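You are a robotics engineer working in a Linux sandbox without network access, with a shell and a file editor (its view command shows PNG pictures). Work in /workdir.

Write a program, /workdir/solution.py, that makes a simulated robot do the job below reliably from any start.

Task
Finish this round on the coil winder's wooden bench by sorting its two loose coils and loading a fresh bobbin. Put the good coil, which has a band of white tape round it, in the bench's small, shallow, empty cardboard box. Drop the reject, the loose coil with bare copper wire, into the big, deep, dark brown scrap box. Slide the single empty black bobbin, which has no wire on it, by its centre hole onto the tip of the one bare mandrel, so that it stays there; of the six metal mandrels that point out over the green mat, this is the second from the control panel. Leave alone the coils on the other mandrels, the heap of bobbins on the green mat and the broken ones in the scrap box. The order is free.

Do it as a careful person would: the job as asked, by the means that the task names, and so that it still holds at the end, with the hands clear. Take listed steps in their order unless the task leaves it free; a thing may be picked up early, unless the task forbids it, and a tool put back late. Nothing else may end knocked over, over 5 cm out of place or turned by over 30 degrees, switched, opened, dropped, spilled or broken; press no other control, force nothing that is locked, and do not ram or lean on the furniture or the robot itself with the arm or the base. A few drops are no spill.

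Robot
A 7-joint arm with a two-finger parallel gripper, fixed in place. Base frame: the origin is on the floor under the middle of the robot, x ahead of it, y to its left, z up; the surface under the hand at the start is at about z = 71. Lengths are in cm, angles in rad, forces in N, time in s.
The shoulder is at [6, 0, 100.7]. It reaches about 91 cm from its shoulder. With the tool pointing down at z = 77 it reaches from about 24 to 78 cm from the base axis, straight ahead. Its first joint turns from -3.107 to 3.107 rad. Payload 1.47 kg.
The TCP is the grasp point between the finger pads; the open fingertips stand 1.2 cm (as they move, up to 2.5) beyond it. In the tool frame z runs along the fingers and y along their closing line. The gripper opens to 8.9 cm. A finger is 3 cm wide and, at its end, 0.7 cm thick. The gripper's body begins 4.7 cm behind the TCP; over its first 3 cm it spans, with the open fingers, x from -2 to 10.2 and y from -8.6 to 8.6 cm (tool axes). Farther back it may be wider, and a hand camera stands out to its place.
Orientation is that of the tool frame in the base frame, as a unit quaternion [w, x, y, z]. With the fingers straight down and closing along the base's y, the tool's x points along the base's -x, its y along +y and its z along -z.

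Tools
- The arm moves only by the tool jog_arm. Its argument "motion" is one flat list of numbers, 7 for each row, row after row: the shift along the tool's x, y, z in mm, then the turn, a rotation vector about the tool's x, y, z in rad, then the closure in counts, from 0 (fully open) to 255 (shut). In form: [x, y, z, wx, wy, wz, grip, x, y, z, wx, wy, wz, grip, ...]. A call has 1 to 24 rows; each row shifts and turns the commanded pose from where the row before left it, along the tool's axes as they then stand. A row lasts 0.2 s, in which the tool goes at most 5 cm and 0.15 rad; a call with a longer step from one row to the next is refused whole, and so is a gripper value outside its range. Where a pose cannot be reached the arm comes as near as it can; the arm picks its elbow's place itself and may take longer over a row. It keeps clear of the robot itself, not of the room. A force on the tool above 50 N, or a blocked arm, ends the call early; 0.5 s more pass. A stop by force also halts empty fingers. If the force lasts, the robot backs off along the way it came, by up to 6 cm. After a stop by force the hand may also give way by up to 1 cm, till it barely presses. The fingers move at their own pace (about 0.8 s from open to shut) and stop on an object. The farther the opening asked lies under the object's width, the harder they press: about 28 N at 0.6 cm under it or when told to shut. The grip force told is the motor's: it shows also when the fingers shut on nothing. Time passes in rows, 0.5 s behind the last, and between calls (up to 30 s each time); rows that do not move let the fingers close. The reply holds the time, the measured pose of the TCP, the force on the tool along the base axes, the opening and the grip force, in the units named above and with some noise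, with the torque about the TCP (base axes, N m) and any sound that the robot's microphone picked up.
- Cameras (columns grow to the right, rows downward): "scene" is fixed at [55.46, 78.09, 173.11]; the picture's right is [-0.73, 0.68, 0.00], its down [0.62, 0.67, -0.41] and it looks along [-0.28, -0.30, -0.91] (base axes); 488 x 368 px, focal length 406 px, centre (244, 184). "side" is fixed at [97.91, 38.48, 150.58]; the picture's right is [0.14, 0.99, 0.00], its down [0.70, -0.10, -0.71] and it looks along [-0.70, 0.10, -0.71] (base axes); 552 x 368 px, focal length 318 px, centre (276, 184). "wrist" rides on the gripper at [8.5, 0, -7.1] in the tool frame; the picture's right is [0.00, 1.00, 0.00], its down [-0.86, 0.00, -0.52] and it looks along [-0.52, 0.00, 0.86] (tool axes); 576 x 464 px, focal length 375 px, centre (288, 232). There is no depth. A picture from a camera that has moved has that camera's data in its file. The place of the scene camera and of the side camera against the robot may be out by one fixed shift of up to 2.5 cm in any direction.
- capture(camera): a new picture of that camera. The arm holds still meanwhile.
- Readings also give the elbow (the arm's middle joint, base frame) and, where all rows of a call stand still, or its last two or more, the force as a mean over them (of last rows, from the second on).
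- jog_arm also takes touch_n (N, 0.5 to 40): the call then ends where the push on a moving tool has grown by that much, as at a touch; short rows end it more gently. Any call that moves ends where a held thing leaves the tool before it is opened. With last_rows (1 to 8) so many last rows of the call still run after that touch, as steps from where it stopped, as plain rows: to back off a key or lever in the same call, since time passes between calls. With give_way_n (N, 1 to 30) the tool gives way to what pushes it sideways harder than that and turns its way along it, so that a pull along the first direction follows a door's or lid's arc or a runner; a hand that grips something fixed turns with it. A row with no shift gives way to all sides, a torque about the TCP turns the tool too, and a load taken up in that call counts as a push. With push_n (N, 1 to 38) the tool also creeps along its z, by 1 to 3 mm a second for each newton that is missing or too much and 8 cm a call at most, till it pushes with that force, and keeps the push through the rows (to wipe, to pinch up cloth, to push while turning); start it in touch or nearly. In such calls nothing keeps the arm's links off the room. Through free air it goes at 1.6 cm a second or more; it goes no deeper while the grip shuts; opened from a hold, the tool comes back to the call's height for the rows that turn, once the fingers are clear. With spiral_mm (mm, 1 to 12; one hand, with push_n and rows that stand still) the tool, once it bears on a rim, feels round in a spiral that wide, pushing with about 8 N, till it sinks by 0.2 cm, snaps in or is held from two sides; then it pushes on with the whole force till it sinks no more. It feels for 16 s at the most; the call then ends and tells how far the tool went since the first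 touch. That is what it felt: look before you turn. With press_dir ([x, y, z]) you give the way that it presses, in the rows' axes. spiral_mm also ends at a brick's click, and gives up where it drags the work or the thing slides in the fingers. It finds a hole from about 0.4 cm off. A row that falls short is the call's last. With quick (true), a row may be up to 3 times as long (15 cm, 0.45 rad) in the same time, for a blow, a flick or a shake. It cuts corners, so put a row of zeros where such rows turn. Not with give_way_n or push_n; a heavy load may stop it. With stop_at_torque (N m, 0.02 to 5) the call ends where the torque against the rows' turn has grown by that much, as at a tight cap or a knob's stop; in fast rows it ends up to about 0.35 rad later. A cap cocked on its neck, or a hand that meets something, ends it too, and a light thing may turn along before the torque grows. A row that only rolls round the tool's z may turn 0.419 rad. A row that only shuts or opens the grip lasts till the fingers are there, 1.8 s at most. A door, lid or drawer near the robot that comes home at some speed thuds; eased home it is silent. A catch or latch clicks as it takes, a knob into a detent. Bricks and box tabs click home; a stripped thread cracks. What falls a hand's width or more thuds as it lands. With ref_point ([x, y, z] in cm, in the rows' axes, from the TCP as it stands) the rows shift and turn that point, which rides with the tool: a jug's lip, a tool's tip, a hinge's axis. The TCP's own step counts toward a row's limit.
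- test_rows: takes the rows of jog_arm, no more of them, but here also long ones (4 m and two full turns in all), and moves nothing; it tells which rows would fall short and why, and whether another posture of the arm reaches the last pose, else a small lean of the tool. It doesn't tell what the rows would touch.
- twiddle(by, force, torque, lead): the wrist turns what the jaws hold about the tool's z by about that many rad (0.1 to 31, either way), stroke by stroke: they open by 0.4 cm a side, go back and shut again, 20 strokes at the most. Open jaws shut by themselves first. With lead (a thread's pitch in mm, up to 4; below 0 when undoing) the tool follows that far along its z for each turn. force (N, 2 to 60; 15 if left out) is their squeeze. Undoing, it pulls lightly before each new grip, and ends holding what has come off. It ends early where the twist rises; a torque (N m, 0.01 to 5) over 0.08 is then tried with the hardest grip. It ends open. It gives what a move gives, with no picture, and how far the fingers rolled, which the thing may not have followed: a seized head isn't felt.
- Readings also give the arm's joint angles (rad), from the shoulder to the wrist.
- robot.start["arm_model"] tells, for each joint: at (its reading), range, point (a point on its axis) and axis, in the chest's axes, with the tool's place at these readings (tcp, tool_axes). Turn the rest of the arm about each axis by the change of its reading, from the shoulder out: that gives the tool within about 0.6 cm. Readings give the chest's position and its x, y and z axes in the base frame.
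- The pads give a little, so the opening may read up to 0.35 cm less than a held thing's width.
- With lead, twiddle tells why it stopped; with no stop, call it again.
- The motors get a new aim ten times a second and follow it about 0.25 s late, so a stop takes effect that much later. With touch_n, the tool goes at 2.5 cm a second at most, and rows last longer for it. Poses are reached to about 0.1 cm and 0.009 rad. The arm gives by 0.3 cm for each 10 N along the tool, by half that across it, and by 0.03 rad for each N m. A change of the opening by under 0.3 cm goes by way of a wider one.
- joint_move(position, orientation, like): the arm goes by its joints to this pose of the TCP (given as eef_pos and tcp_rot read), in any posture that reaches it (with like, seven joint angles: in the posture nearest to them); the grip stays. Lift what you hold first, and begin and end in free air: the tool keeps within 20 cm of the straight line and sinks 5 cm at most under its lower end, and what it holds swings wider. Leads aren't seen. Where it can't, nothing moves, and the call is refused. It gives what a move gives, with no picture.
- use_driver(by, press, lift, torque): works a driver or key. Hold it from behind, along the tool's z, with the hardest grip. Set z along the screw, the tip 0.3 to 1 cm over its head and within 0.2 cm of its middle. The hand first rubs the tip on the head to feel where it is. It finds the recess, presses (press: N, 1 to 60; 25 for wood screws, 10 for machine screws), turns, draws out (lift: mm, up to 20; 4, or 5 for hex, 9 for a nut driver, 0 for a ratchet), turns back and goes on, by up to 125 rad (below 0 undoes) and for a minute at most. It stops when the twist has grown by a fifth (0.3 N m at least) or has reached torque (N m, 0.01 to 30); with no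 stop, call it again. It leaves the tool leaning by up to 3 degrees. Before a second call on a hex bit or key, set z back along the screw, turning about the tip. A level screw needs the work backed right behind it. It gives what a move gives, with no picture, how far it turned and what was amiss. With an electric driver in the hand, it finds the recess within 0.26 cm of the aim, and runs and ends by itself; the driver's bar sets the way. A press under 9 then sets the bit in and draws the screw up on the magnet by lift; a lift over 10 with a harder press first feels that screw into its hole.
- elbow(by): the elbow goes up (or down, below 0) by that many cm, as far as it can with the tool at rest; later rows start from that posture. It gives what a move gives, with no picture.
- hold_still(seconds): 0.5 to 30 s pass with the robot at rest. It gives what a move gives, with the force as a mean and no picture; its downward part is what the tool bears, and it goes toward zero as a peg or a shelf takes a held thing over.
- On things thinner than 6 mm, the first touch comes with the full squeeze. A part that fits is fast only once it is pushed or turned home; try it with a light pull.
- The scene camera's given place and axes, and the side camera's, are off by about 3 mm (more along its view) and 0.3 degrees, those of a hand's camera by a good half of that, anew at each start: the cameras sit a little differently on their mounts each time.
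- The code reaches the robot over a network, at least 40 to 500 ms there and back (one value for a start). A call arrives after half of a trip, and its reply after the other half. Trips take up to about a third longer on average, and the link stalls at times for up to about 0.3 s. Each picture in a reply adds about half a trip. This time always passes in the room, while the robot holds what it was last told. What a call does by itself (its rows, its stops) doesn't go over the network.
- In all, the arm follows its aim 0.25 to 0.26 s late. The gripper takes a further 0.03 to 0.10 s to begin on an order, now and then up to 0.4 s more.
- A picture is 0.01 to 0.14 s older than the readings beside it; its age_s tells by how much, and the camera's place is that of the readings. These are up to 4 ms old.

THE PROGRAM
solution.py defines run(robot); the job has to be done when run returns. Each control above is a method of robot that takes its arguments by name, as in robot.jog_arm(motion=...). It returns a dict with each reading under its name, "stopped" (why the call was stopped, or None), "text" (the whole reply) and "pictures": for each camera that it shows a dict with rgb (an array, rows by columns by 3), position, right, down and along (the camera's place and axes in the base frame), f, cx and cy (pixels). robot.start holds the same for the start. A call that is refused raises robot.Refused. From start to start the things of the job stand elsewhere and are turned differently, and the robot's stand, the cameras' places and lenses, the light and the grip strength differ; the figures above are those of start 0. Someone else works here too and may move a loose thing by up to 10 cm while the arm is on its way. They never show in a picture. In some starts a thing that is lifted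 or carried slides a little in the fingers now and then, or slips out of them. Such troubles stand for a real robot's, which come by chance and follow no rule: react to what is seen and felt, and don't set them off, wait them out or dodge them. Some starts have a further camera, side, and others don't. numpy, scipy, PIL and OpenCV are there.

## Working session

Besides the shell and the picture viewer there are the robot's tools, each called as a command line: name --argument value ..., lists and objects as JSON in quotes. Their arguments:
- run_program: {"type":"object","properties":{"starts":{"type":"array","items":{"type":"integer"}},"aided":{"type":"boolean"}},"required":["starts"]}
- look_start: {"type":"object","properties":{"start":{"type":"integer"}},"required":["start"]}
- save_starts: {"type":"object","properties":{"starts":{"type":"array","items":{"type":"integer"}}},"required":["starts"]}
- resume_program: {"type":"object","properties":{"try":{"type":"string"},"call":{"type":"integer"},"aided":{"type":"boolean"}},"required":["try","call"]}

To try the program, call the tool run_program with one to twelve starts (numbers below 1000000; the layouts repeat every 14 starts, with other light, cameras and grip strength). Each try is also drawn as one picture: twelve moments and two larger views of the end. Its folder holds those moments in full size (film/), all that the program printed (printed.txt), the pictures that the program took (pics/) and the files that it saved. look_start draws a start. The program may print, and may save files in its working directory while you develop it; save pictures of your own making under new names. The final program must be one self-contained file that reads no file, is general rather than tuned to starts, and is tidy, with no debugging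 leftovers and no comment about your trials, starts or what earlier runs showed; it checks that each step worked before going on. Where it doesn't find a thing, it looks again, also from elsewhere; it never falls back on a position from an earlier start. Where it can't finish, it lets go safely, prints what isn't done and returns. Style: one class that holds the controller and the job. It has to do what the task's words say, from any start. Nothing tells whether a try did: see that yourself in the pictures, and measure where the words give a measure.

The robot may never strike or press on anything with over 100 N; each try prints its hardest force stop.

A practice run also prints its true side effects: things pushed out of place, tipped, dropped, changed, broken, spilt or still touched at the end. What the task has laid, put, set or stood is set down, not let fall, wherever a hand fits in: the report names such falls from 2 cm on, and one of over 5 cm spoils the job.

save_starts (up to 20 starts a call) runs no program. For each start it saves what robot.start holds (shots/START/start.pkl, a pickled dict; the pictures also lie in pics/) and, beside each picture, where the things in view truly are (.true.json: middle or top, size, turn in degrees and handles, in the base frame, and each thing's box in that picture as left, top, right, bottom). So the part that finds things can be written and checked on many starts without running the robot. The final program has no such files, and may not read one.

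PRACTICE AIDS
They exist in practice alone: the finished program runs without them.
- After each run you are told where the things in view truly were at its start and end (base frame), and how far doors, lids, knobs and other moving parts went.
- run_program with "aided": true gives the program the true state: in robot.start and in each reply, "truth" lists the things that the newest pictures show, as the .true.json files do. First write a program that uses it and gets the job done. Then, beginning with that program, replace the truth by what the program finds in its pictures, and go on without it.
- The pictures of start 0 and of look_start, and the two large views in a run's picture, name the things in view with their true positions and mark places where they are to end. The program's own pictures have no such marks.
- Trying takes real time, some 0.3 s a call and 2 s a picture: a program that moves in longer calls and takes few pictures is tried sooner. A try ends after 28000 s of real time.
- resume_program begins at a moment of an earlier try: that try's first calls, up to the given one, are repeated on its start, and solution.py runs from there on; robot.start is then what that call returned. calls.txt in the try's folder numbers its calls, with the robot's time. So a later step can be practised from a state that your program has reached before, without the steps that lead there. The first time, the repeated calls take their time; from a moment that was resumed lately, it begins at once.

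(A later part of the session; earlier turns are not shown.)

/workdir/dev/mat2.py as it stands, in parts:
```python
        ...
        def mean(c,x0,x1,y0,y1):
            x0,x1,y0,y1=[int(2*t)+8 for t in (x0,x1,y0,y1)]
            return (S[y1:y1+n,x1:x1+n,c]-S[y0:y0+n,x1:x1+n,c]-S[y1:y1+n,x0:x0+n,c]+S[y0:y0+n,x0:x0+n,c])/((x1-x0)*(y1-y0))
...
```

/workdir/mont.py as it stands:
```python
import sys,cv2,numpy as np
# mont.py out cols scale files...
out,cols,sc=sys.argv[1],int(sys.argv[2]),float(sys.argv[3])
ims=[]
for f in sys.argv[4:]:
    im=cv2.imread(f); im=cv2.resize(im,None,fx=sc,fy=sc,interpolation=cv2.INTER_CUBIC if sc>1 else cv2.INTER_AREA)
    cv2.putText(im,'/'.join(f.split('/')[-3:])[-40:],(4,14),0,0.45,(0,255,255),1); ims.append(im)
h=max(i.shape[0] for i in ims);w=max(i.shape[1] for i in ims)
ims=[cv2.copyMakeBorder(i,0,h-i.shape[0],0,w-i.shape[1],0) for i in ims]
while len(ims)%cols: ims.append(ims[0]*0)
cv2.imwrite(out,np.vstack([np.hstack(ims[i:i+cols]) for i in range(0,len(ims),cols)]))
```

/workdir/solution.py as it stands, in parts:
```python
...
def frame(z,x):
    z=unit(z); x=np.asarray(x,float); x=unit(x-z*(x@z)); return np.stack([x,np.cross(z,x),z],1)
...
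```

```bash
cd /workdir; cat dev/e6.py; cat runs/009_start0/printed.txt | cut -c1-220 | tail -40; ls runs/008_start0 runs/006_start0; cat dev/e5.py
```

```text
def run(robot):
    s=Y(robot); s.quiet=0
    sd=robot.start['pictures']['side']
    c=sd['position']+sd['along']*42
    a=sd['along']; r=sd['right']; d=sd['down']
    s.grip=128
    s.mv([45,35,112])
    o=robot.test_rows(motion=[0,0,0,0,0,3.0,0]); print({k:v for k,v in o.items() if k!='truth'})
    o=robot.test_rows(motion=[0,0,0,0,0,-3.0,0,0,0,0,0,0,-1.0,0]); print({k:v for k,v in o.items() if k!='truth'})
    o=robot.test_rows(motion=[-600,0,0,0,0,0,0]); print({k:v for k,v in o.items() if k!='truth'})
    R=frame(d,a); s.mv(c+d*8,R); s.cap('g0','side')
    s.grip=183; s.mv(s.cp,extra=1); s.cap('g1','side')
    R=frame(d,-r); s.mv(c+d*8,R); s.cap('g2','side')
    s.grip=0
    H=np.pi/2
    s.mv([50,45,112],fwd_frame(H,0.55)); s.cap('s0')
    s.mv([15,50,112],fwd_frame(H,0.55)); s.cap('s1')
    s.mv([15,58,106],fwd_frame(H,1.0)); s.cap('s2')
    s.mv([25,55,100],fwd_frame(H+0.3,1.3)); s.cap('s3')
    s.mv([10,66,100],fwd_frame(H,0.4)); s.cap('s4')
    s.mv([35,50,100],fwd_frame(H,0.5))
    s.mv([55,42,95],fwd_frame(0.6,0.5)); s.cap('s5')
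    s.mv([40,50,80],fwd_frame(H,1.0)); s.cap('s6')
mv [ 45.  35. 112.] err [-0.15 -0.07 -0.11] 0.002 t 2.7 gap 4.46 0.0 [0.1, -0.3, -0.8] [ 1.13  0.2  -0.46  1.38  0.09  1.58 -2.47]
{'stopped': None, 'text': 'every row is in reach', 'every row is in reach': '', 'pictures': {}}
{'stopped': None, 'text': 'would fall short: row 1, 2 (row 1: joint 7 at its end (1 is at the shoulder); short by 0.0 cm and 1.641 rad; another posture of the arm reaches the last pose)', 'would fall short': 'row 1, 2 (r
{'stopped': None, 'text': 'would fall short: row 1 (row 1: the arm is stretched; short by 48.2 cm and 0.0 rad; no clear posture reaches the last pose from here)', 'would fall short': 'row 1 (row 1: the arm is stretched; 
mv [ 74.03  41.94 115.28] err [-4.66 -1.35 -0.63] 0.124 t 4.9 gap 4.46 0.0 [-0.1, 0.0, 0.5] [ 0.84  0.92 -0.56  0.45  0.01  1.33 -2.43]
mv [ 74.03  41.94 115.28] err [-4.64 -1.32 -0.65] 0.123 t 6.3 gap 2.5 0.1 [-0.7, -0.4, -1.3] [ 0.84  0.92 -0.56  0.45  0.01  1.32 -2.43]
mv [ 74.03  41.94 115.28] err [-4.8  -1.34 -0.73] 0.681 t 9.2 gap 2.5 0.0 [0.3, 0.8, -0.2] [ 0.47  0.95  1.03  0.51 -1.39  1.51 -3.06]
mv [ 50.  45. 112.] err [17.44 -3.2   2.83] 2.879 t 10.5 gap 8.86 0.0 [0.5, -0.6, 0.0] [ 0.15  0.88  1.33  1.01 -1.6   1.44 -3.06]
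mv [ 15.  50. 112.] err [52.56 -8.42  3.08] 2.879 t 11.4 gap 8.86 0.1 [-0.1, 0.4, -0.4] [ 0.15  0.88  1.33  1.   -1.6   1.44 -3.06]
mv [ 15.  58. 106.] err [ 52.6  -16.45   8.94] 3.079 t 12.2 gap 8.86 0.1 [0.9, -0.4, -0.3] [ 0.15  0.85  1.29  1.   -1.56  1.42 -3.06]
mv [ 25.  55. 100.] err [ 42.31 -12.48  14.42] 3.022 t 13.9 gap 8.86 0.0 [-0.4, -0.6, 0.3] [ 0.25  0.84  1.18  0.95 -1.54  1.43 -3.06]
mv [ 10.  66. 100.] err [ 66.96 -29.82  11.94] 2.940 t 16.5 gap 8.86 0.1 [-0.1, -0.1, -0.1] [-0.33  1.03  1.36  1.29 -1.59  0.56 -3.06]
mv [ 35.  50. 100.] err [21.35  7.43 13.08] 2.940 t 19.5 gap 8.86 0.0 [0.2, -0.4, 0.2] [ 0.14  0.81  1.28  1.35 -1.67  0.96 -2.58]
mv [55. 42. 95.] err [-10.37  33.92  14.1 ] 2.939 t 21.9 gap 8.86 0.1 [0.4, 0.5, -1.6] [ 0.64  1.16  1.3   0.84 -1.6   0.79 -1.98]
mv [40. 50. 80.] err [ 7.57 25.39 28.92] 2.398 t 23.3 gap 8.86 0.1 [-0.3, 0.0, -1.1] [ 0.96  1.26  1.34  0.27 -1.52  0.94 -2.41]
runs/006_start0:
calls.txt
film
film.png
h0.pkl
h0.png
h1.pkl
h1.png
h2.pkl
h2.png
h3.pkl
h3.png
h4.pkl
h4.png
h5.pkl
h5.png
h6.pkl
h6.png
h7.pkl
h7.png
h8.pkl
h8.png
i1.pkl
i1.png
pics
pre.pkl
pre.png
printed.txt
solution.py

runs/008_start0:
a.pkl
a.png
calls.txt
film
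film.png
h7.pkl
h7.png
h8.pkl
h8.png
pics
printed.txt
solution.py
def run(robot):
    s=Y(robot); s.quiet=1
    R=fwd_frame(np.pi/2,np.pi/2)
    s.cp=np.array([37.55,72.9,93.92]); s.cR=R
    s.grip=255; s.mv(s.cp,extra=1); s.cap('a')
    s.mv([37.6,75.0,93.7])
    for i in range(16):
        o=s.mv(s.cp+[0,.2,0],step=0.1,extra=2); print('   ',s.p,o.get('mean force'),o['ft_torque'])
        if o['stopped'] or np.linalg.norm(o['wrist_force'])>22: break
    s.cap('h7')
    s.mv(s.cp+[0,-5,0],step=1); s.cap('h8'); print([t for t in s.r.capture(camera='wrist')['truth'] if t['name']=='empty bobbin'][:1])
```

```bash
cd /workdir; python3 mont.py pics/a.png 3 0.9 runs/003_start0/rej_a.png runs/003_start0/bob_a.png runs/003_start0/tap_a.png runs/006_start0/pre.png runs/006_start0/h0.png runs/006_start0/h3.png runs/006_start0/h5.png runs/004_start0/m1.png runs/008_start0/h8.png
```

```text
(no output)
```

View /workdir/pics/a.png

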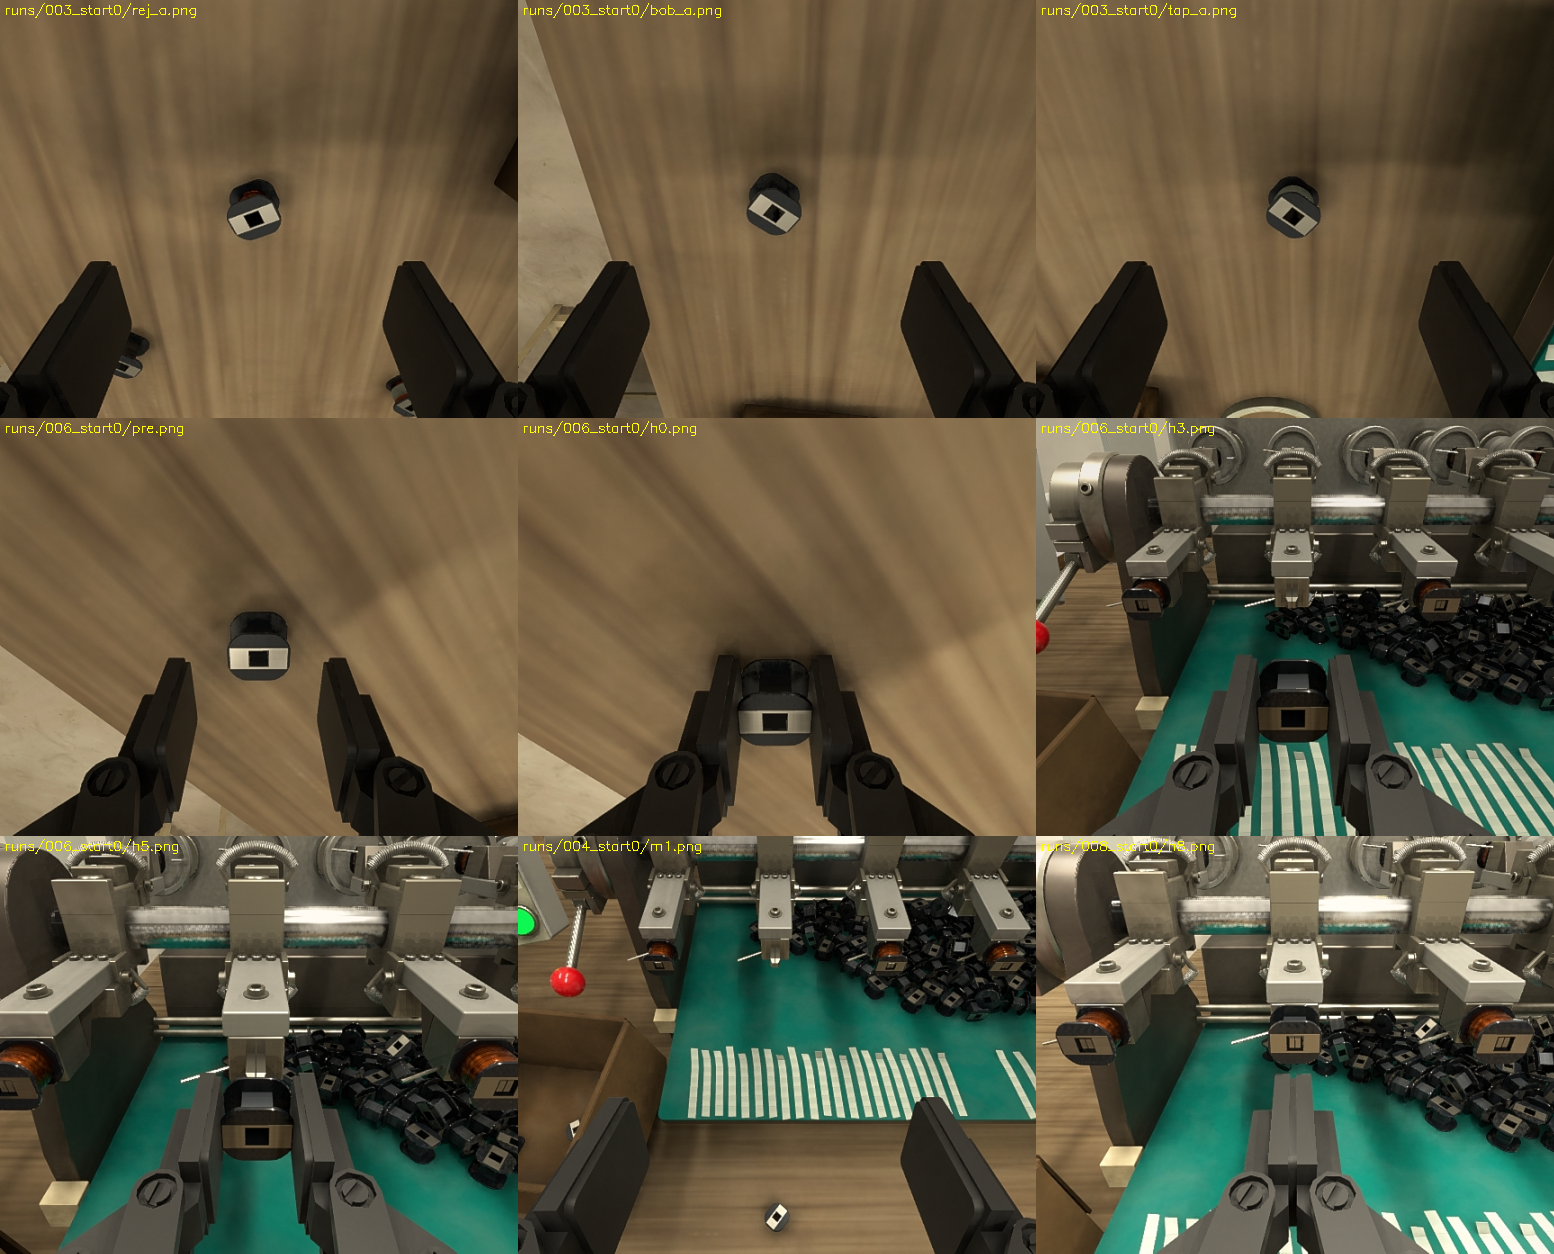

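```bash
cd /workdir; df -h /workdir | tail -1; sed -n '/^def run/,$p' runs/006_start0/solution.py; cut -c1-200 runs/006_start0/printed.txt | tail -32; sed -n '/^def run/,$p' runs/007_start0/solution.py;  cut -c1-330 runs/007_start0/printed.txt | tail -20; cut -c1-200 runs/008_start0/printed.txt
```

```text
/dev/vda        252G  1.6G   80G   2% /
def run(robot):
    s=Y(robot); T=s.truth
    m=np.array(T['second side A mandrel']['top'])-[0,0,.4]
    b=T['empty bobbin']; c=np.array(b['centre']); H=np.pi/2
    R=fwd_frame(np.radians(b['yaw']+90),0)
    s.grip=125
    s.mv([c[0],c[1],90],R); s.mv([c[0],c[1],77],R); s.cap('pre'); s.mv([c[0],c[1],73.58],R,step=1)
    s.grip=255; o=s.mv(s.cp,extra=2); print(o['text']); s.cap('h0')
    s.mv([c[0],c[1],78],R); s.cap('h1')
    s.mv([35,48,95],fwd_frame(H,0.3)); s.cap('h2')
    R=fwd_frame(H,np.pi/2)
    s.mv(m+[0,-14,2],R); s.cap('h3')
    s.mv(m+[0,-7,0],R); s.cap('h4')
    s.mv(m+[0,-4.2,0],R); s.cap('h5')
    for i in range(8):
        o=s.mv(s.cp+[0,.4,0],step=0.1,touch_n=6,extra=0); 
        if i in (1,3): s.cap(f'i{i}')
        if o['stopped']: break
    s.cap('h6')
    o=robot.jog_arm(motion=[0,0,0,0,0,0,255]*5,push_n=12,spiral_mm=4); print(o['text']); s.upd(o); s.cp=s.p.copy()
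    s.cap('h7'); print(s.truth['empty bobbin'])
    s.grip=160; s.mv(s.cp,extra=1); s.mv(s.cp+[0,-5,0],step=1); s.cap('h8'); print(s.truth['empty bobbin'])
joint angles: [1.204, 0.466, -0.211, 2.183, 0.197, 0.511, -1.653]
elbow: [13.49, 16.03, 124.72]
joints allow a turn about the tool's z of: [5.236, -2.269]
chest position: [-0.02, -0.02, 100.7]
chest axes: [[1.0, 0.0, 0.0], [0.0, 1.0, 0.0], [0.0, 0.0, 1.0]]
mv [32.7 40.2 78. ] err [ 0.04 -0.07  0.07] 0.003 t 9.5 gap 2.56 28.0 [0.2, 0.3, 0.0] [ 1.22  0.35 -0.23  2.19  0.14  0.61 -1.61]
mv [35. 48. 95.] err [ 0.13 -0.06 -0.02] 0.007 t 11.8 gap 2.56 27.7 [-0.1, 0.4, 0.3] [ 1.23  0.16 -0.27  1.99  0.31  0.77 -0.8 ]
mv [37.6 65.8 95.7] err [0.14 0.07 0.  ] 0.004 t 14.7 gap 2.56 27.5 [1.0, -0.3, -0.6] [ 0.97  0.6   0.    1.79  2.39  0.98 -2.66]
mv [37.6 72.8 93.7] err [-0.03 -0.13  0.05] 0.006 t 15.8 gap 2.56 27.8 [0.2, -1.2, -0.2] [ 1.03  0.81  0.02  1.49  2.42  0.87 -2.63]
mv [37.6 75.6 93.7] err [ 0.07 -0.26  0.06] 0.004 t 16.9 gap 2.56 27.7 [-0.3, 0.5, 0.5] [ 1.06  0.89  0.02  1.35  2.41  0.81 -2.6 ]
mv [37.6 76.  93.7] err [ 0.02 -0.14  0.07] 0.003 t 18.5 gap 2.56 28.2 [0.1, -4.3, 1.8] [ 1.06  0.9   0.02  1.32  2.41  0.8  -2.59]
STOP stopped in row 3: the force on the tool changed by as much as was asked; the commanded pose now lies on the row's line, as far along as the tool got
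mv [37.6 76.4 93.7] err [ 0.01 -0.54  0.05] 0.005 t 19.7 gap 2.56 27.8 [-0.2, -1.4, 0.0] [ 1.06  0.9   0.02  1.32  2.41  0.79 -2.59]
clock: 25.0
eef_pos: [37.66, 76.49, 94.04]
tcp_rot: [-0.501, 0.5, 0.505, 0.495]
wrist_force: [-0.5, -0.8, 0.2]
mean force: [-1.58, -7.46, -0.31]
ft_torque: [-0.01, 0.02, 0.0]
finger_gap: 2.56
grip_force: 28.2
joint angles: [1.07, 0.916, 0.017, 1.279, 2.377, 0.766, -2.557]
elbow: [18.72, 23.07, 114.5]
joints allow a turn about the tool's z of: [6.109, -1.222]
the tool went since the first touch: [0.0, 0.61, 0.31]
chest position: [-0.02, -0.02, 100.7]
chest axes: [[1.0, 0.0, 0.0], [0.0, 1.0, 0.0], [0.0, 0.0, 1.0]]
stopped in row 5: it sank and bears again, or is held from two sides; the commanded pose is now the measured one
{'name': 'empty bobbin', 'centre': [42.5, 95.8, 83.1], 'size': [2.6, 2.4, 1.9], 'yaw': -156.0, 'tilt': 97, 'foot_top_z': [81.4, 84.8]}
mv [37.66 76.49 94.04] err [0. 0. 0.] 0.013 t 26.3 gap 3.36 0.1 [0.2, 0.2, -0.8] [ 1.07  0.92  0.02  1.28  2.38  0.77 -2.56]
mv [37.66 71.49 94.04] err [-0.04 -0.01  0.1 ] 0.014 t 27.8 gap 3.36 0.0 [-0.5, -0.4, -0.3] [ 1.01  0.76  0.02  1.54  2.39  0.87 -2.62]
{'name': 'empty bobbin', 'centre': [37.6, 78.6, 93.7], 'size': [2.6, 2.4, 1.9], 'yaw': 1.0, 'tilt': 90, 'foot_top_z': [92.5, 94.9]}
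def run(robot):
    s=Y(robot) if 'eef_pos' in robot.start else None
    s.grip=255
    R=fwd_frame(np.pi/2,np.pi/2)
    s.cp=np.array([37.6,75.6,93.7]); s.cR=R
    s.mv([37.55,75.5,93.92])
    for i in range(16):
        o=s.mv(s.cp+[0,.2,0],step=0.1,extra=2); print('   ',s.p,o.get('mean force'),o['ft_torque'])
        if o['stopped'] or np.linalg.norm(o['wrist_force'])>22: break
    s.cap('h7'); print([t for t in s.r.capture(camera='wrist')['truth'] if t['name']=='empty bobbin'][:1])
    s.grip=160; s.mv(s.cp,extra=1); s.mv(s.cp+[0,-5,0],step=1); s.cap('h8'); 
    [37.56 76.24 94.05] [0.4, -1.89, 2.55] [0.1, -0.01, -0.01]
mv [37.55 76.5  93.92] err [ 0.03 -0.21  0.16] 0.006 t 25.4 gap 2.56 28.2 [0.2, -7.3, 2.7] [ 1.09  0.91 -0.01  1.3   2.42  0.78 -2.58]
    [37.58 76.29 94.08] [-0.17, -6.39, 3.25] [0.08, 0.02, 0.04]
mv [37.55 76.7  93.92] err [ 0.02 -0.28  0.14] 0.006 t 26.9 gap 2.56 28.0 [0.0, -8.6, 3.3] [ 1.09  0.91 -0.01  1.29  2.42  0.78 -2.57]
    [37.57 76.42 94.06] [-0.82, -9.22, 3.47] [0.1, 0.04, 0.03]
mv [37.55 76.9  93.92] err [ 0.05 -0.44  0.09] 0.002 t 28.5 gap 2.56 28.0 [-2.3, -11.9, 3.3] [ 1.09  0.92 -0.01  1.29  2.41  0.78 -2.57]
    [37.6  76.46 94.01] [-2.64, -11.97, 3.74] [0.09, 0.02, 0.05]
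mv [37.55 77.1  93.92] err [ 0.08 -0.45 -0.08] 0.005 t 30.1 gap 2.56 27.7 [-2.6, -12.8, 2.3] [ 1.09  0.93 -0.01  1.27  2.41  0.77 -2.57]
    [37.63 76.65 93.84] [-2.59, -13.02, 2.2] [0.01, 0.0, 0.05]
mv [37.55 77.3  93.92] err [ 0.08 -0.5  -0.18] 0.008 t 31.6 gap 2.56 27.8 [-2.4, -15.6, 2.4] [ 1.09  0.93 -0.01  1.26  2.41  0.76 -2.56]
    [37.63 76.8  93.74] [-3.09, -14.08, 1.49] [0.04, 0.03, 0.08]
mv [37.55 77.5  93.92] err [ 0.09 -0.64 -0.24] 0.011 t 33.2 gap 2.56 27.8 [-2.8, -16.2, 0.9] [ 1.1   0.94 -0.01  1.26  2.41  0.76 -2.56]
    [37.64 76.86 93.68] [-2.78, -16.67, 1.22] [-0.03, -0.02, 0.07]
mv [37.55 77.7  93.92] err [ 0.1  -0.72 -0.27] 0.008 t 34.7 gap 2.56 28.2 [-4.4, -19.8, 2.8] [ 1.1   0.94 -0.01  1.25  2.41  0.76 -2.56]
    [37.65 76.98 93.65] [-4.54, -20.13, 2.14] [0.0, 0.05, 0.1]
mv [37.55 77.9  93.92] err [ 0.09 -0.77 -0.29] 0.012 t 36.3 gap 2.56 27.8 [-6.0, -24.5, 1.7] [ 1.1   0.95 -0.01  1.24  2.4   0.75 -2.55]
    [37.64 77.13 93.63] [-6.27, -24.98, 2.53] [-0.02, 0.02, 0.16]
[{'name': 'empty bobbin', 'centre': [37.6, 78.9, 93.5], 'size': [2.6, 2.4, 1.9], 'yaw': 0.0, 'tilt': 103, 'foot_top_z': [92.1, 94.9]}]
mv [37.55 77.9  93.92] err [ 0.08 -0.77 -0.28] 0.018 t 39.0 gap 3.35 0.1 [0.5, 0.0, 1.1] [ 1.1   0.94 -0.01  1.24  2.4   0.74 -2.55]
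mv [37.55 72.9  93.92] err [-0.09  0.04  0.14] 0.006 t 40.6 gap 3.35 0.1 [1.1, 1.1, -0.9] [ 1.05  0.8   0.    1.49  2.42  0.85 -2.62]
    [37.65 75.27 93.77] [-0.94, -1.33, 0.25] [0.04, 0.01, 0.01]
    [37.7  75.36 93.85] [-1.8, -6.51, 2.63] [0.09, 0.01, 0.04]
    [37.72 75.49 93.95] [-1.88, -9.11, 3.8] [0.11, -0.01, 0.07]
    [37.73 75.54 93.95] [-2.85, -12.35, 3.82] [0.15, -0.01, 0.07]
    [37.73 75.63 93.94] [-4.18, -17.26, 4.99] [0.18, -0.01, 0.13]
    [37.7  75.76 93.95] [-5.38, -19.83, 4.76] [0.12, -0.02, 0.14]
    [37.7  75.99 93.95] [-5.03, -18.56, 4.48] [0.11, -0.02, 0.12]
    [37.67 76.34 93.98] [-4.68, -17.17, 4.42] [0.06, 0.02, 0.09]
    [37.65 76.52 93.97] [-4.39, -14.45, 4.82] [0.08, 0.01, 0.11]
    [37.66 76.52 93.97] [-6.61, -21.23, 6.07] [0.09, 0.0, 0.18]
[{'name': 'empty bobbin', 'centre': [37.6, 79.9, 93.7], 'size': [2.6, 2.4, 1.9], 'yaw': 0.0, 'tilt': 90, 'foot_top_z': [92.5, 94.9]}]
```

```bash
mkdir -p /workdir/src; cd /workdir; cat > src/10_head.py <<'E'
"""Finish a round on the coil winder's bench: box the good coil, scrap the reject, load a bobbin.

Lengths are in cm, angles in rad.  A pose is a pair (position, 3x3 axes).  The bench frame has its
origin at the green mat's front corner on the panel's side, x along the mat, y into the machine.
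"""
from itertools import product
from types import SimpleNamespace

import cv2
import numpy as np
from scipy.spatial.transform import Rotation

UP = np.array([0.0, 0.0, 1.0])
QUARTER = np.pi / 2

# The workplace, in the bench frame.
BENCH_Z, MAT_Z = 71.0, 80.0
MANDREL_TIP = (12.77, 8.8, 93.7)
FIXTURES = [  # x, y and z ranges
    ((0, 66), (0, 40), (71, 80)),  # the plate under the mat
    ((-5, 80), (8.6, 14), (91, 97)),  # the row of mandrels
    ((-5, 80), (12.5, 60), (71, 100)),  # the turret and its frame
    ((-5, 80), (22, 60), (71, 115)),  # the wire guides
    ((-9.5, -5), (8, 25), (88.5, 98)),  # the clamp lever
    ((-33, -9), (8.5, 40), (86, 100)),  # the control panel's buttons
    ((-33, -9), (12, 40), (100, 118)),  # its screen
]
PACKING = SimpleNamespace(name="packing box", inner=(16.2, 11.9), outer=(19.3, 16.2), rim=78.0, floor=71.4)
SCRAP = SimpleNamespace(name="scrap box", inner=(16.9, 20.4), outer=(21.1, 26.6), rim=85.0, floor=71.4)
FLANGE, PART_HEIGHT = (2.52, 2.36), 1.9
GOOD, REJECT, BOBBIN = "good coil", "reject coil", "empty bobbin"

# The hand and the arm.
CAMERA = np.array([8.46, 0.0, -7.1])
FULL_GAP, PICK_GAP, RELEASE_GAP = 8.89, 4.6, 3.7
FINGERTIP = 2.52  # beyond the TCP, with a part between the pads
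MAX_STRETCH, MAX_TWIST = 63.0, 2.6
ROW_SHIFT, ROW_TURN, CALL_ROWS = 4.0, 0.13, 24
MARGIN = 2.5


E
cat > src/20_geom.py <<'E'
# ---------------------------------------------------------------- geometry

def heading(angle):
    """The level unit vector, or vectors, of this heading."""
    return np.stack([np.cos(angle), np.sin(angle), np.zeros_like(angle, dtype=float)], -1)


def wrap(angle, period=2 * np.pi):
    return (angle + period / 2) % period - period / 2


def bearing(vector):
    return np.arctan2(vector[..., 1], vector[..., 0])


def turn(rotation_vector):
    return Rotation.from_rotvec(rotation_vector).as_matrix()


def angle_between(axes_a, axes_b):
    return Rotation.from_matrix(axes_a.T @ axes_b).magnitude()


def hand_axes(yaw, swing=(0.0, 0.0, 0.0)):
    """Fingers down and the camera toward `yaw`; then the fingers swing toward the level vector
    `swing`, by as many rad as that is long."""
    down = np.column_stack([heading(yaw), heading(yaw - QUARTER), -UP])
    return turn(np.cross(swing, UP)) @ down


def yaw_and_swing(axes):
    """The inverse of hand_axes."""
    fingers = axes[:, 2]
    swing = heading(bearing(fingers)) * np.arccos(np.clip(-fingers[2], -1, 1))
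    return bearing(turn(np.cross(UP, swing)) @ axes[:, 0]), swing


def hand_spheres(gap):
    """Spheres (x, y, z, radius; tool frame) that fill the fingers, the hand and the wrist."""
    tip = np.interp(gap, [2.5, 4.7, 6.8, FULL_GAP], [FINGERTIP, 2.34, 1.92, 1.22])
    pad, elbow = gap / 2, 4.5 + 0.36 * gap
    half = [(x, pad + 0.3, tip - 0.4, 0.42) for x in (-1.1, 0, 1.1)]
    for x in (-0.85, 0.85):
        half += [(x, pad + 0.65, tip - 1.7, 0.7), (x, pad + 0.65, tip - 3.1, 0.7), (x, pad + 0.8, tip - 4.5, 0.9),
                 (x, (pad + 0.8 + elbow) / 2, (tip - 9.3) / 2, 0.9), (x, elbow, -4.8, 0.9)]
    half += [(0, 3.1, -6.8, 2.2), (0, 2, -9.5, 3.3), (0, 1.5, -12.5, 3.9)]
    middle = [(0, 0, -6.8, 2.2), (0, 0, -16.5, 5.2), (0, 0, -20.5, 5.0), (0, 0, -24.7, 5.5),
              (5.3, 0, -10, 1.8), (8.6, 0, -8.7, 2.5)]
    return np.array(half + [(x, -y, z, r) for x, y, z, r in half] + middle)


def block(origin, yaw, ranges):
    """An upright solid, given by its x, y and z ranges in a level frame."""
    axes = turn(yaw * UP)
    ranges = np.array(ranges, float)
    centre = np.array([origin[0], origin[1], 0]) + axes @ ranges.mean(1)
    return centre, axes, np.ptp(ranges, axis=1) / 2


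def box_walls(box):
    (ix, iy), (ox, oy) = np.divide(box.inner, 2), np.divide(box.outer, 2)
    spans = [((ix, ox), (-oy, oy)), ((-ox, -ix), (-oy, oy)), ((-ox, ox), (iy, oy)), ((-ox, ox), (-oy, -iy))]
    return [block(box.centre, box.yaw, (x, y, (BENCH_Z, box.rim))) for x, y in spans]


def part_block(part):
    return block(part.centre, part.yaw, ((-1.3, 1.3), (-1.3, 1.3), part.centre[2] + np.array([-1.3, 1.3])))


def in_box(box, point, margin=0.0):
    """Whether the point lies within the box's walls, widened by the margin."""
    local = (point - box.centre) @ turn(box.yaw * UP)
    return np.all(np.abs(local[..., :2]) < np.divide(box.inner, 2) + margin, axis=-1)


def distance_to(solids, points):
    nearest = np.full(points.shape[:-1], np.inf)
    for centre, axes, half in solids:
        over = np.abs((points - centre) @ axes) - half
        distance = np.linalg.norm(np.maximum(over, 0), axis=-1) + np.minimum(over.max(-1), 0)
        nearest = np.minimum(nearest, distance)
    return nearest


def clearance(poses, gap, solids):
    """The free room round the hand in each of the poses."""
    spheres = hand_spheres(gap)
    positions, axes = (np.array(column) for column in zip(*poses))
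    centres = positions[:, None] + spheres[:, :3] @ axes.transpose(0, 2, 1)
    return (distance_to(solids, centres) - spheres[:, 3]).min(1)


def view_pose(target, distance, yaw, slant, tilt):
    """The pose whose camera sees the target from this distance.  The line of sight leans by `slant`
    and the fingers by `tilt`, both from straight down toward `yaw`."""
    axes = hand_axes(yaw, heading(yaw) * tilt)
    sight = heading(yaw) * np.sin(slant) - UP * np.cos(slant)
    return target - distance * sight - axes @ CAMERA, axes


def backed(pose, distance):
    """The pose drawn back along the fingers."""
    return pose[0] - distance * pose[1][:, 2], pose[1]


E
cat > src/50_motion.py <<'E'
class CoilRound:
    """The arm's controller and the job.  A step that goes wrong raises RuntimeError."""

    def __init__(self, robot):
        self.robot = robot
        start = robot.start
        self.shoulder = start["chest position"] + np.array(start["arm_model"]["point"][1]) @ start["chest axes"]
        self.closure = 0
        self.holding = False
        self.corner = self.yaw = None
        self.boxes = {}
        self.parts = []
        self.done = set()
        self.note(start)

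    # ------------------------------------------------------------ plain moves

    def note(self, reply):
        w, x, y, z = reply["tcp_rot"]
        self.pose = np.array(reply["eef_pos"]), Rotation.from_quat([x, y, z, w]).as_matrix()
        self.gap = reply["finger_gap"]
        self.joints = reply["joint angles"]
        self.force = np.array(reply.get("mean force", reply["wrist_force"]))

    def rows(self, poses):
        rows, (position, axes) = [], self.pose
        for next_position, next_axes in poses:
            rows += [*10 * (next_position - position) @ axes,
                     *Rotation.from_matrix(axes.T @ next_axes).as_rotvec(), self.closure]
            position, axes = next_position, next_axes
        return [float(number) for number in rows]

    def jog(self, poses, **options):
        """One call through the poses; returns why it was stopped, or None."""
        reply = self.robot.jog_arm(motion=self.rows(poses), **options)
        self.note(reply)
        if self.holding and (self.gap < 1.2 or "left" in (reply["stopped"] or "")):
            self.holding = False
            raise RuntimeError("the part slipped out of the fingers")
        return reply["stopped"]

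    def follow(self, poses):
        for first in range(0, len(poses), CALL_ROWS):
            stretch = poses[first:first + CALL_ROWS]
            stopped = self.jog(stretch)
            position, axes = stretch[-1]
            if stopped or np.linalg.norm(self.pose[0] - position) > 1 or angle_between(self.pose[1], axes) > 0.06:
                raise RuntimeError(f"the arm fell short of its path ({stopped})")

    def move(self, goal, step=ROW_SHIFT):
        self.follow(self.line(self.pose, goal, step))

    def feel(self, goal, newtons, step=0.5):
        """Go straight toward the goal; True if a touch ended the move."""
        poses = self.line(self.pose, goal, step)
        return any(self.jog(poses[first:first + CALL_ROWS], touch_n=newtons)
                   for first in range(0, len(poses), CALL_ROWS))

    def settle(self, goal, tolerance=0.04):
        """Correct the measured pose until it meets the goal."""
        for _ in range(5):
            if np.linalg.norm(self.pose[0] - goal[0]) < tolerance and angle_between(self.pose[1], goal[1]) < 0.008:
                return
            self.move(goal, step=1.0)

    def set_gap(self, gap):
        closure = round(255 * (1 - gap / FULL_GAP))
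        if closure != self.closure:
            self.holding = False
            self.closure = closure
            self.jog([self.pose])

    def picture(self, camera="wrist"):
        picture = SimpleNamespace(**self.robot.capture(camera=camera)["pictures"][camera])
        picture.pose, picture.gap = (self.pose, self.gap) if camera == "wrist" else (None, None)
        return picture

    # ------------------------------------------------------------ planned moves

    def on_bench(self, x, y, z):
        """A point of the bench frame in the base frame."""
        return self.corner + x * heading(self.yaw) + y * heading(self.yaw + QUARTER) + (z - MAT_Z) * UP

    def solids(self, without=None):
        solids = [block(self.corner, self.yaw, ranges) for ranges in FIXTURES]
        for box in self.boxes.values():
            solids += box_walls(box)
        return solids + [part_block(part) for part in self.parts if part is not without]

    def twist(self, pose):
        """The hand's yaw against the arm's; the last joint's stops lie near plus and minus pi."""
        twist = wrap(yaw_and_swing(pose[1])[0] - bearing(pose[0] - self.shoulder))
        if pose is self.pose and abs(self.joints[4]) < 1 and abs(twist) > MAX_TWIST:
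            return wrap(twist + self.joints[6]) - self.joints[6]
        return twist

    def stretch(self, pose):
        """How far the wrist would be from the shoulder."""
        position, axes = pose
        arm = position - 24.7 * axes[:, 2] - self.shoulder
        along = arm @ axes[:, 2]
        return np.hypot(along, np.linalg.norm(arm - along * axes[:, 2]) - 7.6)

    def in_reach(self, pose):
        return self.stretch(pose) < MAX_STRETCH and abs(self.twist(pose)) < MAX_TWIST

    def line(self, start, goal, step=ROW_SHIFT):
        """The poses on the straight way, turning the way round that the last joint allows."""
        (yaw, swing), (_, last_swing) = yaw_and_swing(start[1]), yaw_and_swing(goal[1])
        spin = self.twist(goal) - self.twist(start) + wrap(
            bearing(goal[0] - self.shoulder) - bearing(start[0] - self.shoulder))
        shift, bend = goal[0] - start[0], last_swing - swing
        count = int(max(np.linalg.norm(shift) / step, (abs(spin) + np.linalg.norm(bend)) / ROW_TURN)) + 1
        return [(start[0] + t * shift, hand_axes(yaw + t * spin, swing + t * bend))
                for t in np.arange(1, count + 1) / count]

    def chain(self, stations):
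        return [pose for leg in zip([self.pose] + stations, stations) for pose in self.line(*leg)]

    def detours(self, goal):
        """Ways to the goal, as lists of stations: straight, over the top, by the open bench."""
        def raised(pose, height):
            return pose[0] + max(0, height - pose[0][2]) * UP, pose[1]

        yield [goal]
        for height in (84, 90, 97, 106):
            yield [raised(self.pose, height), raised(goal, height), goal]
        for height, x in product((90, 102), (12, -8, 32)):
            hub = self.on_bench(x, -20, height)
            for leave, enter in ((self.pose, goal), (raised(self.pose, height), raised(goal, height))):
                yield [leave, (hub, self.pose[1]), (hub, goal[1]), enter, goal]

    def arm_follows(self, poses):
        picks = np.linspace(0, len(poses) - 1, min(len(poses), CALL_ROWS)).round().astype(int)
        try:
            return "would fall short" not in self.robot.test_rows(motion=self.rows([poses[i] for i in picks]))
        except self.robot.Refused:
            return False

    def route(self, goal, onward=(), ways=None):
        """A clear way to the goal from which the arm can go on through `onward`, or None."""
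        solids, tests = self.solids(), 0
        room = min(MARGIN, clearance([self.pose, goal], self.gap, solids).min() - 0.3)
        for stations in ways or self.detours(goal):
            poses = self.chain(stations)
            if clearance(poses, self.gap, solids).min() < room:
                continue
            if self.arm_follows(self.chain(stations + list(onward))):
                return poses
            tests += 1
            if tests == 4 and not ways:
                break
        return None

    def travel(self, plans, purpose):
        """Go to the first pose of the first plan, a list of poses, that the arm can carry out."""
        for plan in plans[:12]:
            poses = self.route(plan[0], plan[1:])
            if poses:
                self.follow(poses)
                return plan
        raise RuntimeError(f"no clear way {purpose}")

    def effort(self, pose):
        """A small cost for turning far and for coming near the last joint's stops."""
        twist = self.twist(pose)
        return 0.1 * abs(twist - self.twist(self.pose)) + 0.3 * max(0, abs(twist) - 2)

    def look(self, target, views, avoid=()):
        """A wrist picture of the target from the cheapest of the views (cost, distance, yaw, slant,
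        tilt) that is free, in reach and not near a camera place in `avoid`."""
        solids, options = self.solids(), []
        screens = [solid for solid in solids if distance_to([solid], target) > 0.5]
        for cost, *view in views:
            pose = view_pose(target, *view)
            eye = pose[0] + pose[1] @ CAMERA
            if not self.in_reach(pose) or clearance([pose], self.gap, solids)[0] < MARGIN:
                continue
            sight = target + np.linspace(0.08, 1, 40)[:, None] * (eye - target)
            cost += 3 * max(0, 1.5 - distance_to(screens, sight).min()) + self.effort(pose)
            cost += sum(max(0, 3 - np.linalg.norm(eye - place) / 6) for place in avoid)
            options.append((cost, pose))
        options.sort(key=lambda option: option[0])
        self.travel([[pose] for _, pose in options], "to look")
        return self.picture()

    def look_down(self, x, y, distance=44.0, avoid=()):
        """An overview of the bench round this point of the bench frame."""
        views = [(abs(side) + abs(slant - 0.2) + 0.05 * nearer, distance - nearer, self.yaw + QUARTER + side,
                  slant, slant + 0.5)
                 for side in (0, -0.5, 0.5, -1, 1) for slant in (0.2, 0.45, -0.1, -0.4) for nearer in (0, 8)]
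        return self.look(self.on_bench(x, y, BENCH_Z + 2), views, avoid)

    def look_aslant(self, centre, avoid=()):
        """A close picture of a part that shows its core between the flanges."""
        views = [(cost, distance, yaw, slant, 0.0) for yaw in np.arange(24) * np.pi / 12
                 for cost, distance, slant in ((0, 22, -0.82), (0.5, 32, -0.8), (1.5, 26, -0.55), (3, 26, -0.25))]
        return self.look(centre, views, avoid)

E
cat > src/70_job.py <<'E'
    # ------------------------------------------------------------ picking and placing

    def grasps(self, part):
        """Plans (pose above, grasp pose) for a part, the best first."""
        solids, options = self.solids(without=part), []
        skews = [0] if part.kind == BOBBIN or part.lying else [0, -0.3, 0.3, 0.785]
        leans = [(0, 0)] + list(product((0.2, 0.4), np.arange(0, 8, 4 if part.kind == BOBBIN else 1) * np.pi / 4))
        corners = np.array([(x, y, FINGERTIP) for x in (-1.5, 1.5) for y in (-2, 2)])
        for quarter, skew, (lean, toward) in product(range(0, 4, 2 if part.lying else 1), skews, leans):
            yaw = part.yaw + quarter * QUARTER + skew
            axes = hand_axes(yaw, lean * heading(yaw + toward))
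            height = part.floor + 0.1 - (corners @ axes[2]).min()
            grasp = backed((part.centre, axes), (part.centre[2] - height) / axes[2, 2])
            way = [backed(grasp, distance) for distance in (6, 4, 2, 0)]
            if not (self.in_reach(way[0]) and self.in_reach(grasp)):
                continue
            room = clearance(way, PICK_GAP, solids).min()
            cost = 2 * lean + abs(skew) + lean * abs(np.sin(toward)) + self.effort(grasp) - min(room, 2)
            cost += sum(angle_between(axes, failed) < 0.5 for failed in part.failed)
            if room > 0.3:
                options.append((cost + 0.1 * (quarter % 2 == 0), [way[0], grasp]))
        return [plan for _, plan in sorted(options, key=lambda option: option[0])]

    def pick(self, part):
        self.set_gap(PICK_GAP)
        for _ in range(3):
            above, grasp = self.travel(self.grasps(part), f"to the {part.kind}")
            shift, spin = self.recheck(part)
            if np.linalg.norm(shift) < 0.7 and abs(spin) < 0.25:
                break
        else:
            raise RuntimeError(f"the {part.kind} is not where it was")
        grasp = grasp[0] + shift, turn(spin * UP) @ grasp[1]
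        self.move(backed(grasp, 4.5))
        blocked = self.feel(backed(grasp, 0.5), 4)
        if not blocked:
            self.settle(grasp, 0.1)
            self.set_gap(0)
        if blocked or not 1.6 < self.gap < 3.1:
            part.failed.append(grasp[1])
            self.set_gap(PICK_GAP)
            self.move(backed(grasp, 6))
            raise RuntimeError(f"the fingers missed the {part.kind}")
        self.holding = True
        self.parts = [other for other in self.parts if other is not part]
        self.move(backed(grasp, 6), step=2.0)

    def releases(self, box, taken):
        """Plans (pose above the box, pose just over its floor), clear of the points `taken`."""
        solids, options = self.solids(), []
        outward = heading(bearing(box.centre - self.shoulder))
        inward = -heading(self.yaw + QUARTER)
        swings = [0 * UP] + [lean * way for lean in (0.2, 0.4) for way in (outward, -inward)] + [0.6 * outward]
        spots = [box.centre + turn(box.yaw * UP) @ [u * box.inner[0], v * box.inner[1], 0]
                 for u, v in product(np.linspace(-0.3, 0.3, 7), repeat=2)]
        for swing, yaw in product(swings, box.yaw + np.arange(16) * np.pi / 8):
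            axes, lean = hand_axes(yaw, swing), np.linalg.norm(swing)
            lift = (box.floor + 0.1 + 2 * np.sin(lean) - box.centre[2]) * UP - FINGERTIP * axes[:, 2]
            for spot in spots:
                low = spot + lift, axes
                high = low[0] + (box.rim + 9 - low[0][2]) * UP, axes
                if self.in_reach(low) and self.in_reach(high):
                    cost = 1.5 * lean + 0.05 * np.linalg.norm(spot - box.centre) + self.effort(low)
                    cost += sum(max(0, 5 - np.linalg.norm((spot - point)[:2])) for point in taken)
                    options.append((cost, high, low))
        if not options:
            return []
        costs, highs, lows = zip(*options)
        room, scores = clearance(highs, RELEASE_GAP, solids), []
        rises = np.arange(box.rim - box.floor + 2, -1, -2) if box is self.boxes.get(SCRAP.name) else [6, 4, 2, 0]
        for rise in rises:
            room = np.minimum(room, clearance([(p + rise * UP, axes) for p, axes in lows], RELEASE_GAP, solids))
            scores.append(np.where(room > 0.7, np.array(costs) + 0.4 * max(rise, 0) - 2 * np.minimum(room, 2), np.inf))
        scores = np.array(scores)
        if box is not self.boxes.get(SCRAP.name):
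            scores[:-1] = np.inf
        levels, best = scores.argmin(0), scores.min(0)
        return [[highs[i], (lows[i][0] + max(rises[levels[i]], 0) * UP, lows[i][1])]
                for i in np.argsort(best) if np.isfinite(best[i])]

    def put_in(self, shape):
        """Lower the held part into the box, let go and come out."""
        for _ in range(3):
            box = self.boxes[shape.name]
            high, low = self.travel(self.releases(box, box.contents), f"into the {box.name}")
            if self.box_stands(box):
                break
        else:
            raise RuntimeError(f"the {shape.name} is not where it was")
        self.settle(high, 0.3)
        touched = self.feel((low[0] - 0.3 * UP, low[1]), 3)
        if touched and self.pose[0][2] > low[0][2] + 1:
            self.move(high)
            raise RuntimeError(f"the hand met something on the way into the {box.name}")
        self.set_gap(RELEASE_GAP)
        self.move((self.pose[0] + 3 * UP, low[1]), step=1.0)
        self.move(high)
        return low[0] + FINGERTIP * low[1][:, 2]

    # ------------------------------------------------------------ loading the mandrel

    def face_mandrel(self):
        """Bring the level hand, camera on top, in front of the bare mandrel."""
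        ahead = self.yaw + QUARTER
        tip = self.on_bench(*MANDREL_TIP)
        level = hand_axes(ahead, QUARTER * heading(ahead))
        goal = backed((tip, level), 12)
        hub = self.on_bench(MANDREL_TIP[0], -12, 92)
        outward = bearing(hub - self.shoulder)
        ways = [[(self.pose[0] + max(0, 86 - self.pose[0][2]) * UP, self.pose[1]), (hub, hand_axes(yaw, tilt * heading(yaw))),
                 (hub + 2 * UP, hand_axes(yaw, QUARTER * heading(yaw))), goal]
                for yaw, tilt in ((ahead, 0.3), (outward + 0.45, 0.3), (outward - 0.45, 0.3), (outward, 0.3))]
        onward = [(goal[0] + side * level[:, 1] + 3 * level[:, 2], level) for side in (-4, 4)] + [backed((tip, level), 1.5)]
        poses = self.route(goal, onward, ways)
        if not poses:
            raise RuntimeError("no clear way to the mandrel")
        self.retreat = poses[::-1]
        self.follow(poses)
        return level

    def leave_mandrel(self):
        if self.retreat:
            poses, self.retreat = self.retreat, None
            self.move(poses[0])
            self.follow([pose for pose in poses[1:] if pose[0][2] > 85.5 and np.linalg.norm((pose[0] - poses[0][0])[:2]) < 14])

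    def press(self, aim, newtons):
        """Push along the mandrel toward the aim in short steps, holding the line, up to this force."""
        axis = heading(self.yaw + QUARTER)
        self.jog([self.pose] * 3)
        rest = self.force
        for _ in range(30):
            left = (aim[0] - self.pose[0]) @ axis
            push = (rest - self.force) @ axis
            if left < 0.03 or push > newtons:
                break
            step = min(left, np.clip(0.03 * (newtons - push), 0.08, 0.25))
            goal = aim[0] - (left - step) * axis, aim[1]
            self.jog(self.line(self.pose, goal, 0.1) + [goal] * 2)
        return push

    def load_mandrel(self):
        level = self.face_mandrel()
        axis = level[:, 2]
        tip = self.measure_mandrel(level)
        for attempt in range(4):
            self.move(backed((tip, level), 7))
            centre, pitch = self.held_bobbin()
            axes = level @ turn([0, -pitch, 0])
            home = tip + (PART_HEIGHT / 2 + 0.05) * axis - axes @ centre
            self.move((home - 2.5 * axis, axes), step=1.0)
            self.settle((home - 2.5 * axis, axes))
            self.press((home, axes), 12)
            if self.depth_on(tip, axis) > 0.45:
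                break
        else:
            raise RuntimeError("the bobbin does not go onto the mandrel")
        self.set_gap(RELEASE_GAP)
        self.move((self.pose[0] - 4 * axis, self.pose[1]), step=1.0)
        self.set_gap(0)
        self.move(backed((tip, level), 4.2), step=1.0)
        self.settle(backed((tip, level), 4.2))
        self.press(backed((tip, level), 2.1), 25)
        self.move(backed((tip, level), 8), step=1.5)
        if not self.bobbin_seated(tip, level):
            raise RuntimeError("the bobbin does not sit on the mandrel")

    # ------------------------------------------------------------ the job

    def deliver(self, kind):
        part = self.locate(kind)
        self.pick(part)
        if kind == BOBBIN:
            self.load_mandrel()
            self.leave_mandrel()
        else:
            shape = PACKING if kind == GOOD else SCRAP
            self.confirm_in(shape, self.put_in(shape))
        self.done.add(kind)

    def run(self):
        self.retreat = None
        self.find_bench()
        self.survey()
        for kind in (GOOD, REJECT, BOBBIN):
            for _ in range(4):
                try:
                    self.deliver(kind)
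                    break
                except (RuntimeError, self.robot.Refused) as trouble:
                    print(f"{kind}: {trouble}")
                    self.recover()
        print("done", self.done)


def run(robot):
    CoilRound(robot).run()
E
cat > src/40_vision.py <<'E'
E
cat > src/60_see.py <<'E'
E
cat > dev/aid.py <<'E'


import pickle, sys
np.set_printoptions(precision=2, suppress=True, linewidth=200)
NAMES = {GOOD: "taped coil", REJECT: "loosely wound reject coil", BOBBIN: "empty bobbin"}
class Log(CoilRound):
    def __init__(s, robot):
        s.T = {}; s.n = 0; s.clock = 0; s.calls = 0
        super().__init__(robot); s.tr(robot.start)
    def tr(s, o):
        seen = set()
        for t in o.get("truth") or []:
            if t["name"] == "empty bobbin" and t["centre"][2] > 80.5 and t["centre"][2] < 88 and s.corner is not None and (np.array(t["centre"]) - s.corner) @ heading(s.yaw + QUARTER) > 13: continue
            if t["name"] in seen: continue
            if t["name"] == "empty bobbin" and s.corner is None and t["centre"][2] > 73: continue
            s.T[t["name"]] = t; seen.add(t["name"])
    def note(s, o):
        super().note(o); s.clock = o["clock"]; s.calls += 1
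        if o["stopped"]: print("   [stop %.1f]" % s.clock, o["stopped"][:150], s.pose[0], s.gap)
    def picture(s, camera="wrist"):
        o = s.robot.capture(camera=camera); s.tr(o)
        p = SimpleNamespace(**o["pictures"][camera])
        p.pose, p.gap = (s.pose, s.gap) if camera == "wrist" else (None, None)
        f = sys._getframe(1); tags = []
        while f and f.f_code.co_name != "run": tags.append(f.f_code.co_name); f = f.f_back
        d = dict(vars(p)); d["rgb"] = cv2.imencode(".png", p.rgb[..., ::-1])[1]
        d.update(truth=o.get("truth"), T=dict(s.T), tags=tags, clock=s.clock, kind=getattr(s, "kind", None), corner=s.corner, yaw=s.yaw, holding=s.holding, camera=camera)
        pickle.dump(d, open("p%03d.pkl" % s.n, "wb")); s.n += 1
        return p
    def deliver(s, kind):
        s.kind = kind; print("==", kind, "t=%.0f calls=%d pics=%d" % (s.clock, s.calls, s.n)); super().deliver(kind)
    def travel(s, plans, purpose):
        plan = super().travel(plans, purpose)
        y, w = yaw_and_swing(plan[-1][1])
        print("  ", purpose, [i for i, q in enumerate(plans) if q is plan][0], (plan[-1][0] - s.corner + 80 * UP) @ turn(s.yaw * UP), "tw %.1f lean %.2f" % (s.twist(plan[-1]), np.linalg.norm(w)), "room %.1f" % clearance(plan[-1:], s.gap, [q for q in s.solids() if distance_to([q], plan[-1][0] + 2 * plan[-1][1][:, 2]) > 0.3])[0])
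        return plan
    def press(s, aim, n):
        r = super().press(aim, n); print("   press", s.pose[0] - aim[0], "push %.1f" % r, s.force, np.array(s.joints)); return r
class Aided(Log):
    def find_bench(s):
        m = s.T["second side A mandrel"]; s.yaw = np.radians(m["yaw"])
        s.corner = np.array(m["top"]) - heading(s.yaw + QUARTER) * 9.73 - heading(s.yaw) * 12.77; s.corner[2] = 80
    def box(s, shape):
        t = s.T["brown scrap box" if shape.name == SCRAP.name else "empty packing box"]
        b = SimpleNamespace(**vars(shape)); b.centre = np.array([*t["centre"][:2], b.rim]); b.yaw = np.radians(t["yaw"]); b.contents = []
        s.boxes[b.name] = b; return b
    def part(s, kind):
        t = s.T[NAMES[kind]]
        return SimpleNamespace(kind=kind, centre=np.array(t["centre"]), yaw=np.radians(t["yaw"]), lying=45 < t["tilt"] < 135, floor=t["foot_top_z"][0], failed=[])
    def survey(s):
        s.set_gap(FULL_GAP)
        spots = [(-14, -8), (10, -20), (38, -24)]
        if (s.pose[0] - s.corner) @ heading(s.yaw) > 10: spots.reverse()
        for x, y in spots: s.look_down(x, y)
        s.box(SCRAP); s.box(PACKING)
        s.parts = [s.part(k) for k in NAMES if k not in s.done]
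        for p in s.parts: s.look_aslant(p.centre)
        s.parts = [s.part(k) for k in NAMES if k not in s.done]
    def locate(s, kind): return [p for p in s.parts if p.kind == kind][0]
    def recheck(s, part):
        s.picture(); q = s.part(part.kind)
        shift, spin = q.centre - part.centre, wrap(q.yaw - part.yaw, QUARTER)
        if np.linalg.norm(shift) > 0.3: print("   MOVED", shift, spin)
        part.centre, part.yaw = q.centre, part.yaw + spin
        return shift, spin
    def box_stands(s, box):
        s.picture(); b = s.box(box)
        if np.linalg.norm(b.centre - box.centre) > 0.3: print("   BOX MOVED", b.centre - box.centre); return False
        return True
    def confirm_in(s, shape, spot):
        s.set_gap(FULL_GAP); s.picture()
    def measure_mandrel(s, level):
        tip = s.on_bench(*MANDREL_TIP)
        s.picture()
        for side in (-4, 4):
            s.move((tip - 8.5 * level[:, 2] + side * level[:, 1], level)); s.picture()
        return tip
    def held_bobbin(s):
        s.picture(); t = s.T["empty bobbin"]
        c = (np.array(t["centre"]) - s.pose[0]) @ s.pose[1]; c[1] = 0; print("   held", c, t)
        return c, 0.0
    def depth_on(s, tip, axis):
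        s.picture(); t = s.T["empty bobbin"]; d = (np.array(t["centre"]) - tip) @ axis + 0.95; print("   depth %.2f" % d, t["tilt"]); return d
    def bobbin_seated(s, tip, level):
        s.set_gap(FULL_GAP); return s.depth_on(tip, level[:, 2]) > 1.6
    def recover(s):
        s.picture("scene"); s.picture()
        s.leave_mandrel()
        if s.holding: raise SystemError("holding")
        s.survey()
def run(robot):
    s = Aided(robot); s.run(); print("t=%.0f calls=%d pics=%d" % (s.clock, s.calls, s.n))
E
cat > build.sh <<'E'
#!/bin/sh
cat src/*.py "$@" > solution.py
python3 -m py_compile solution.py
E
chmod +x build.sh; ./build.sh dev/aid.py
```

```text
(no output)
```

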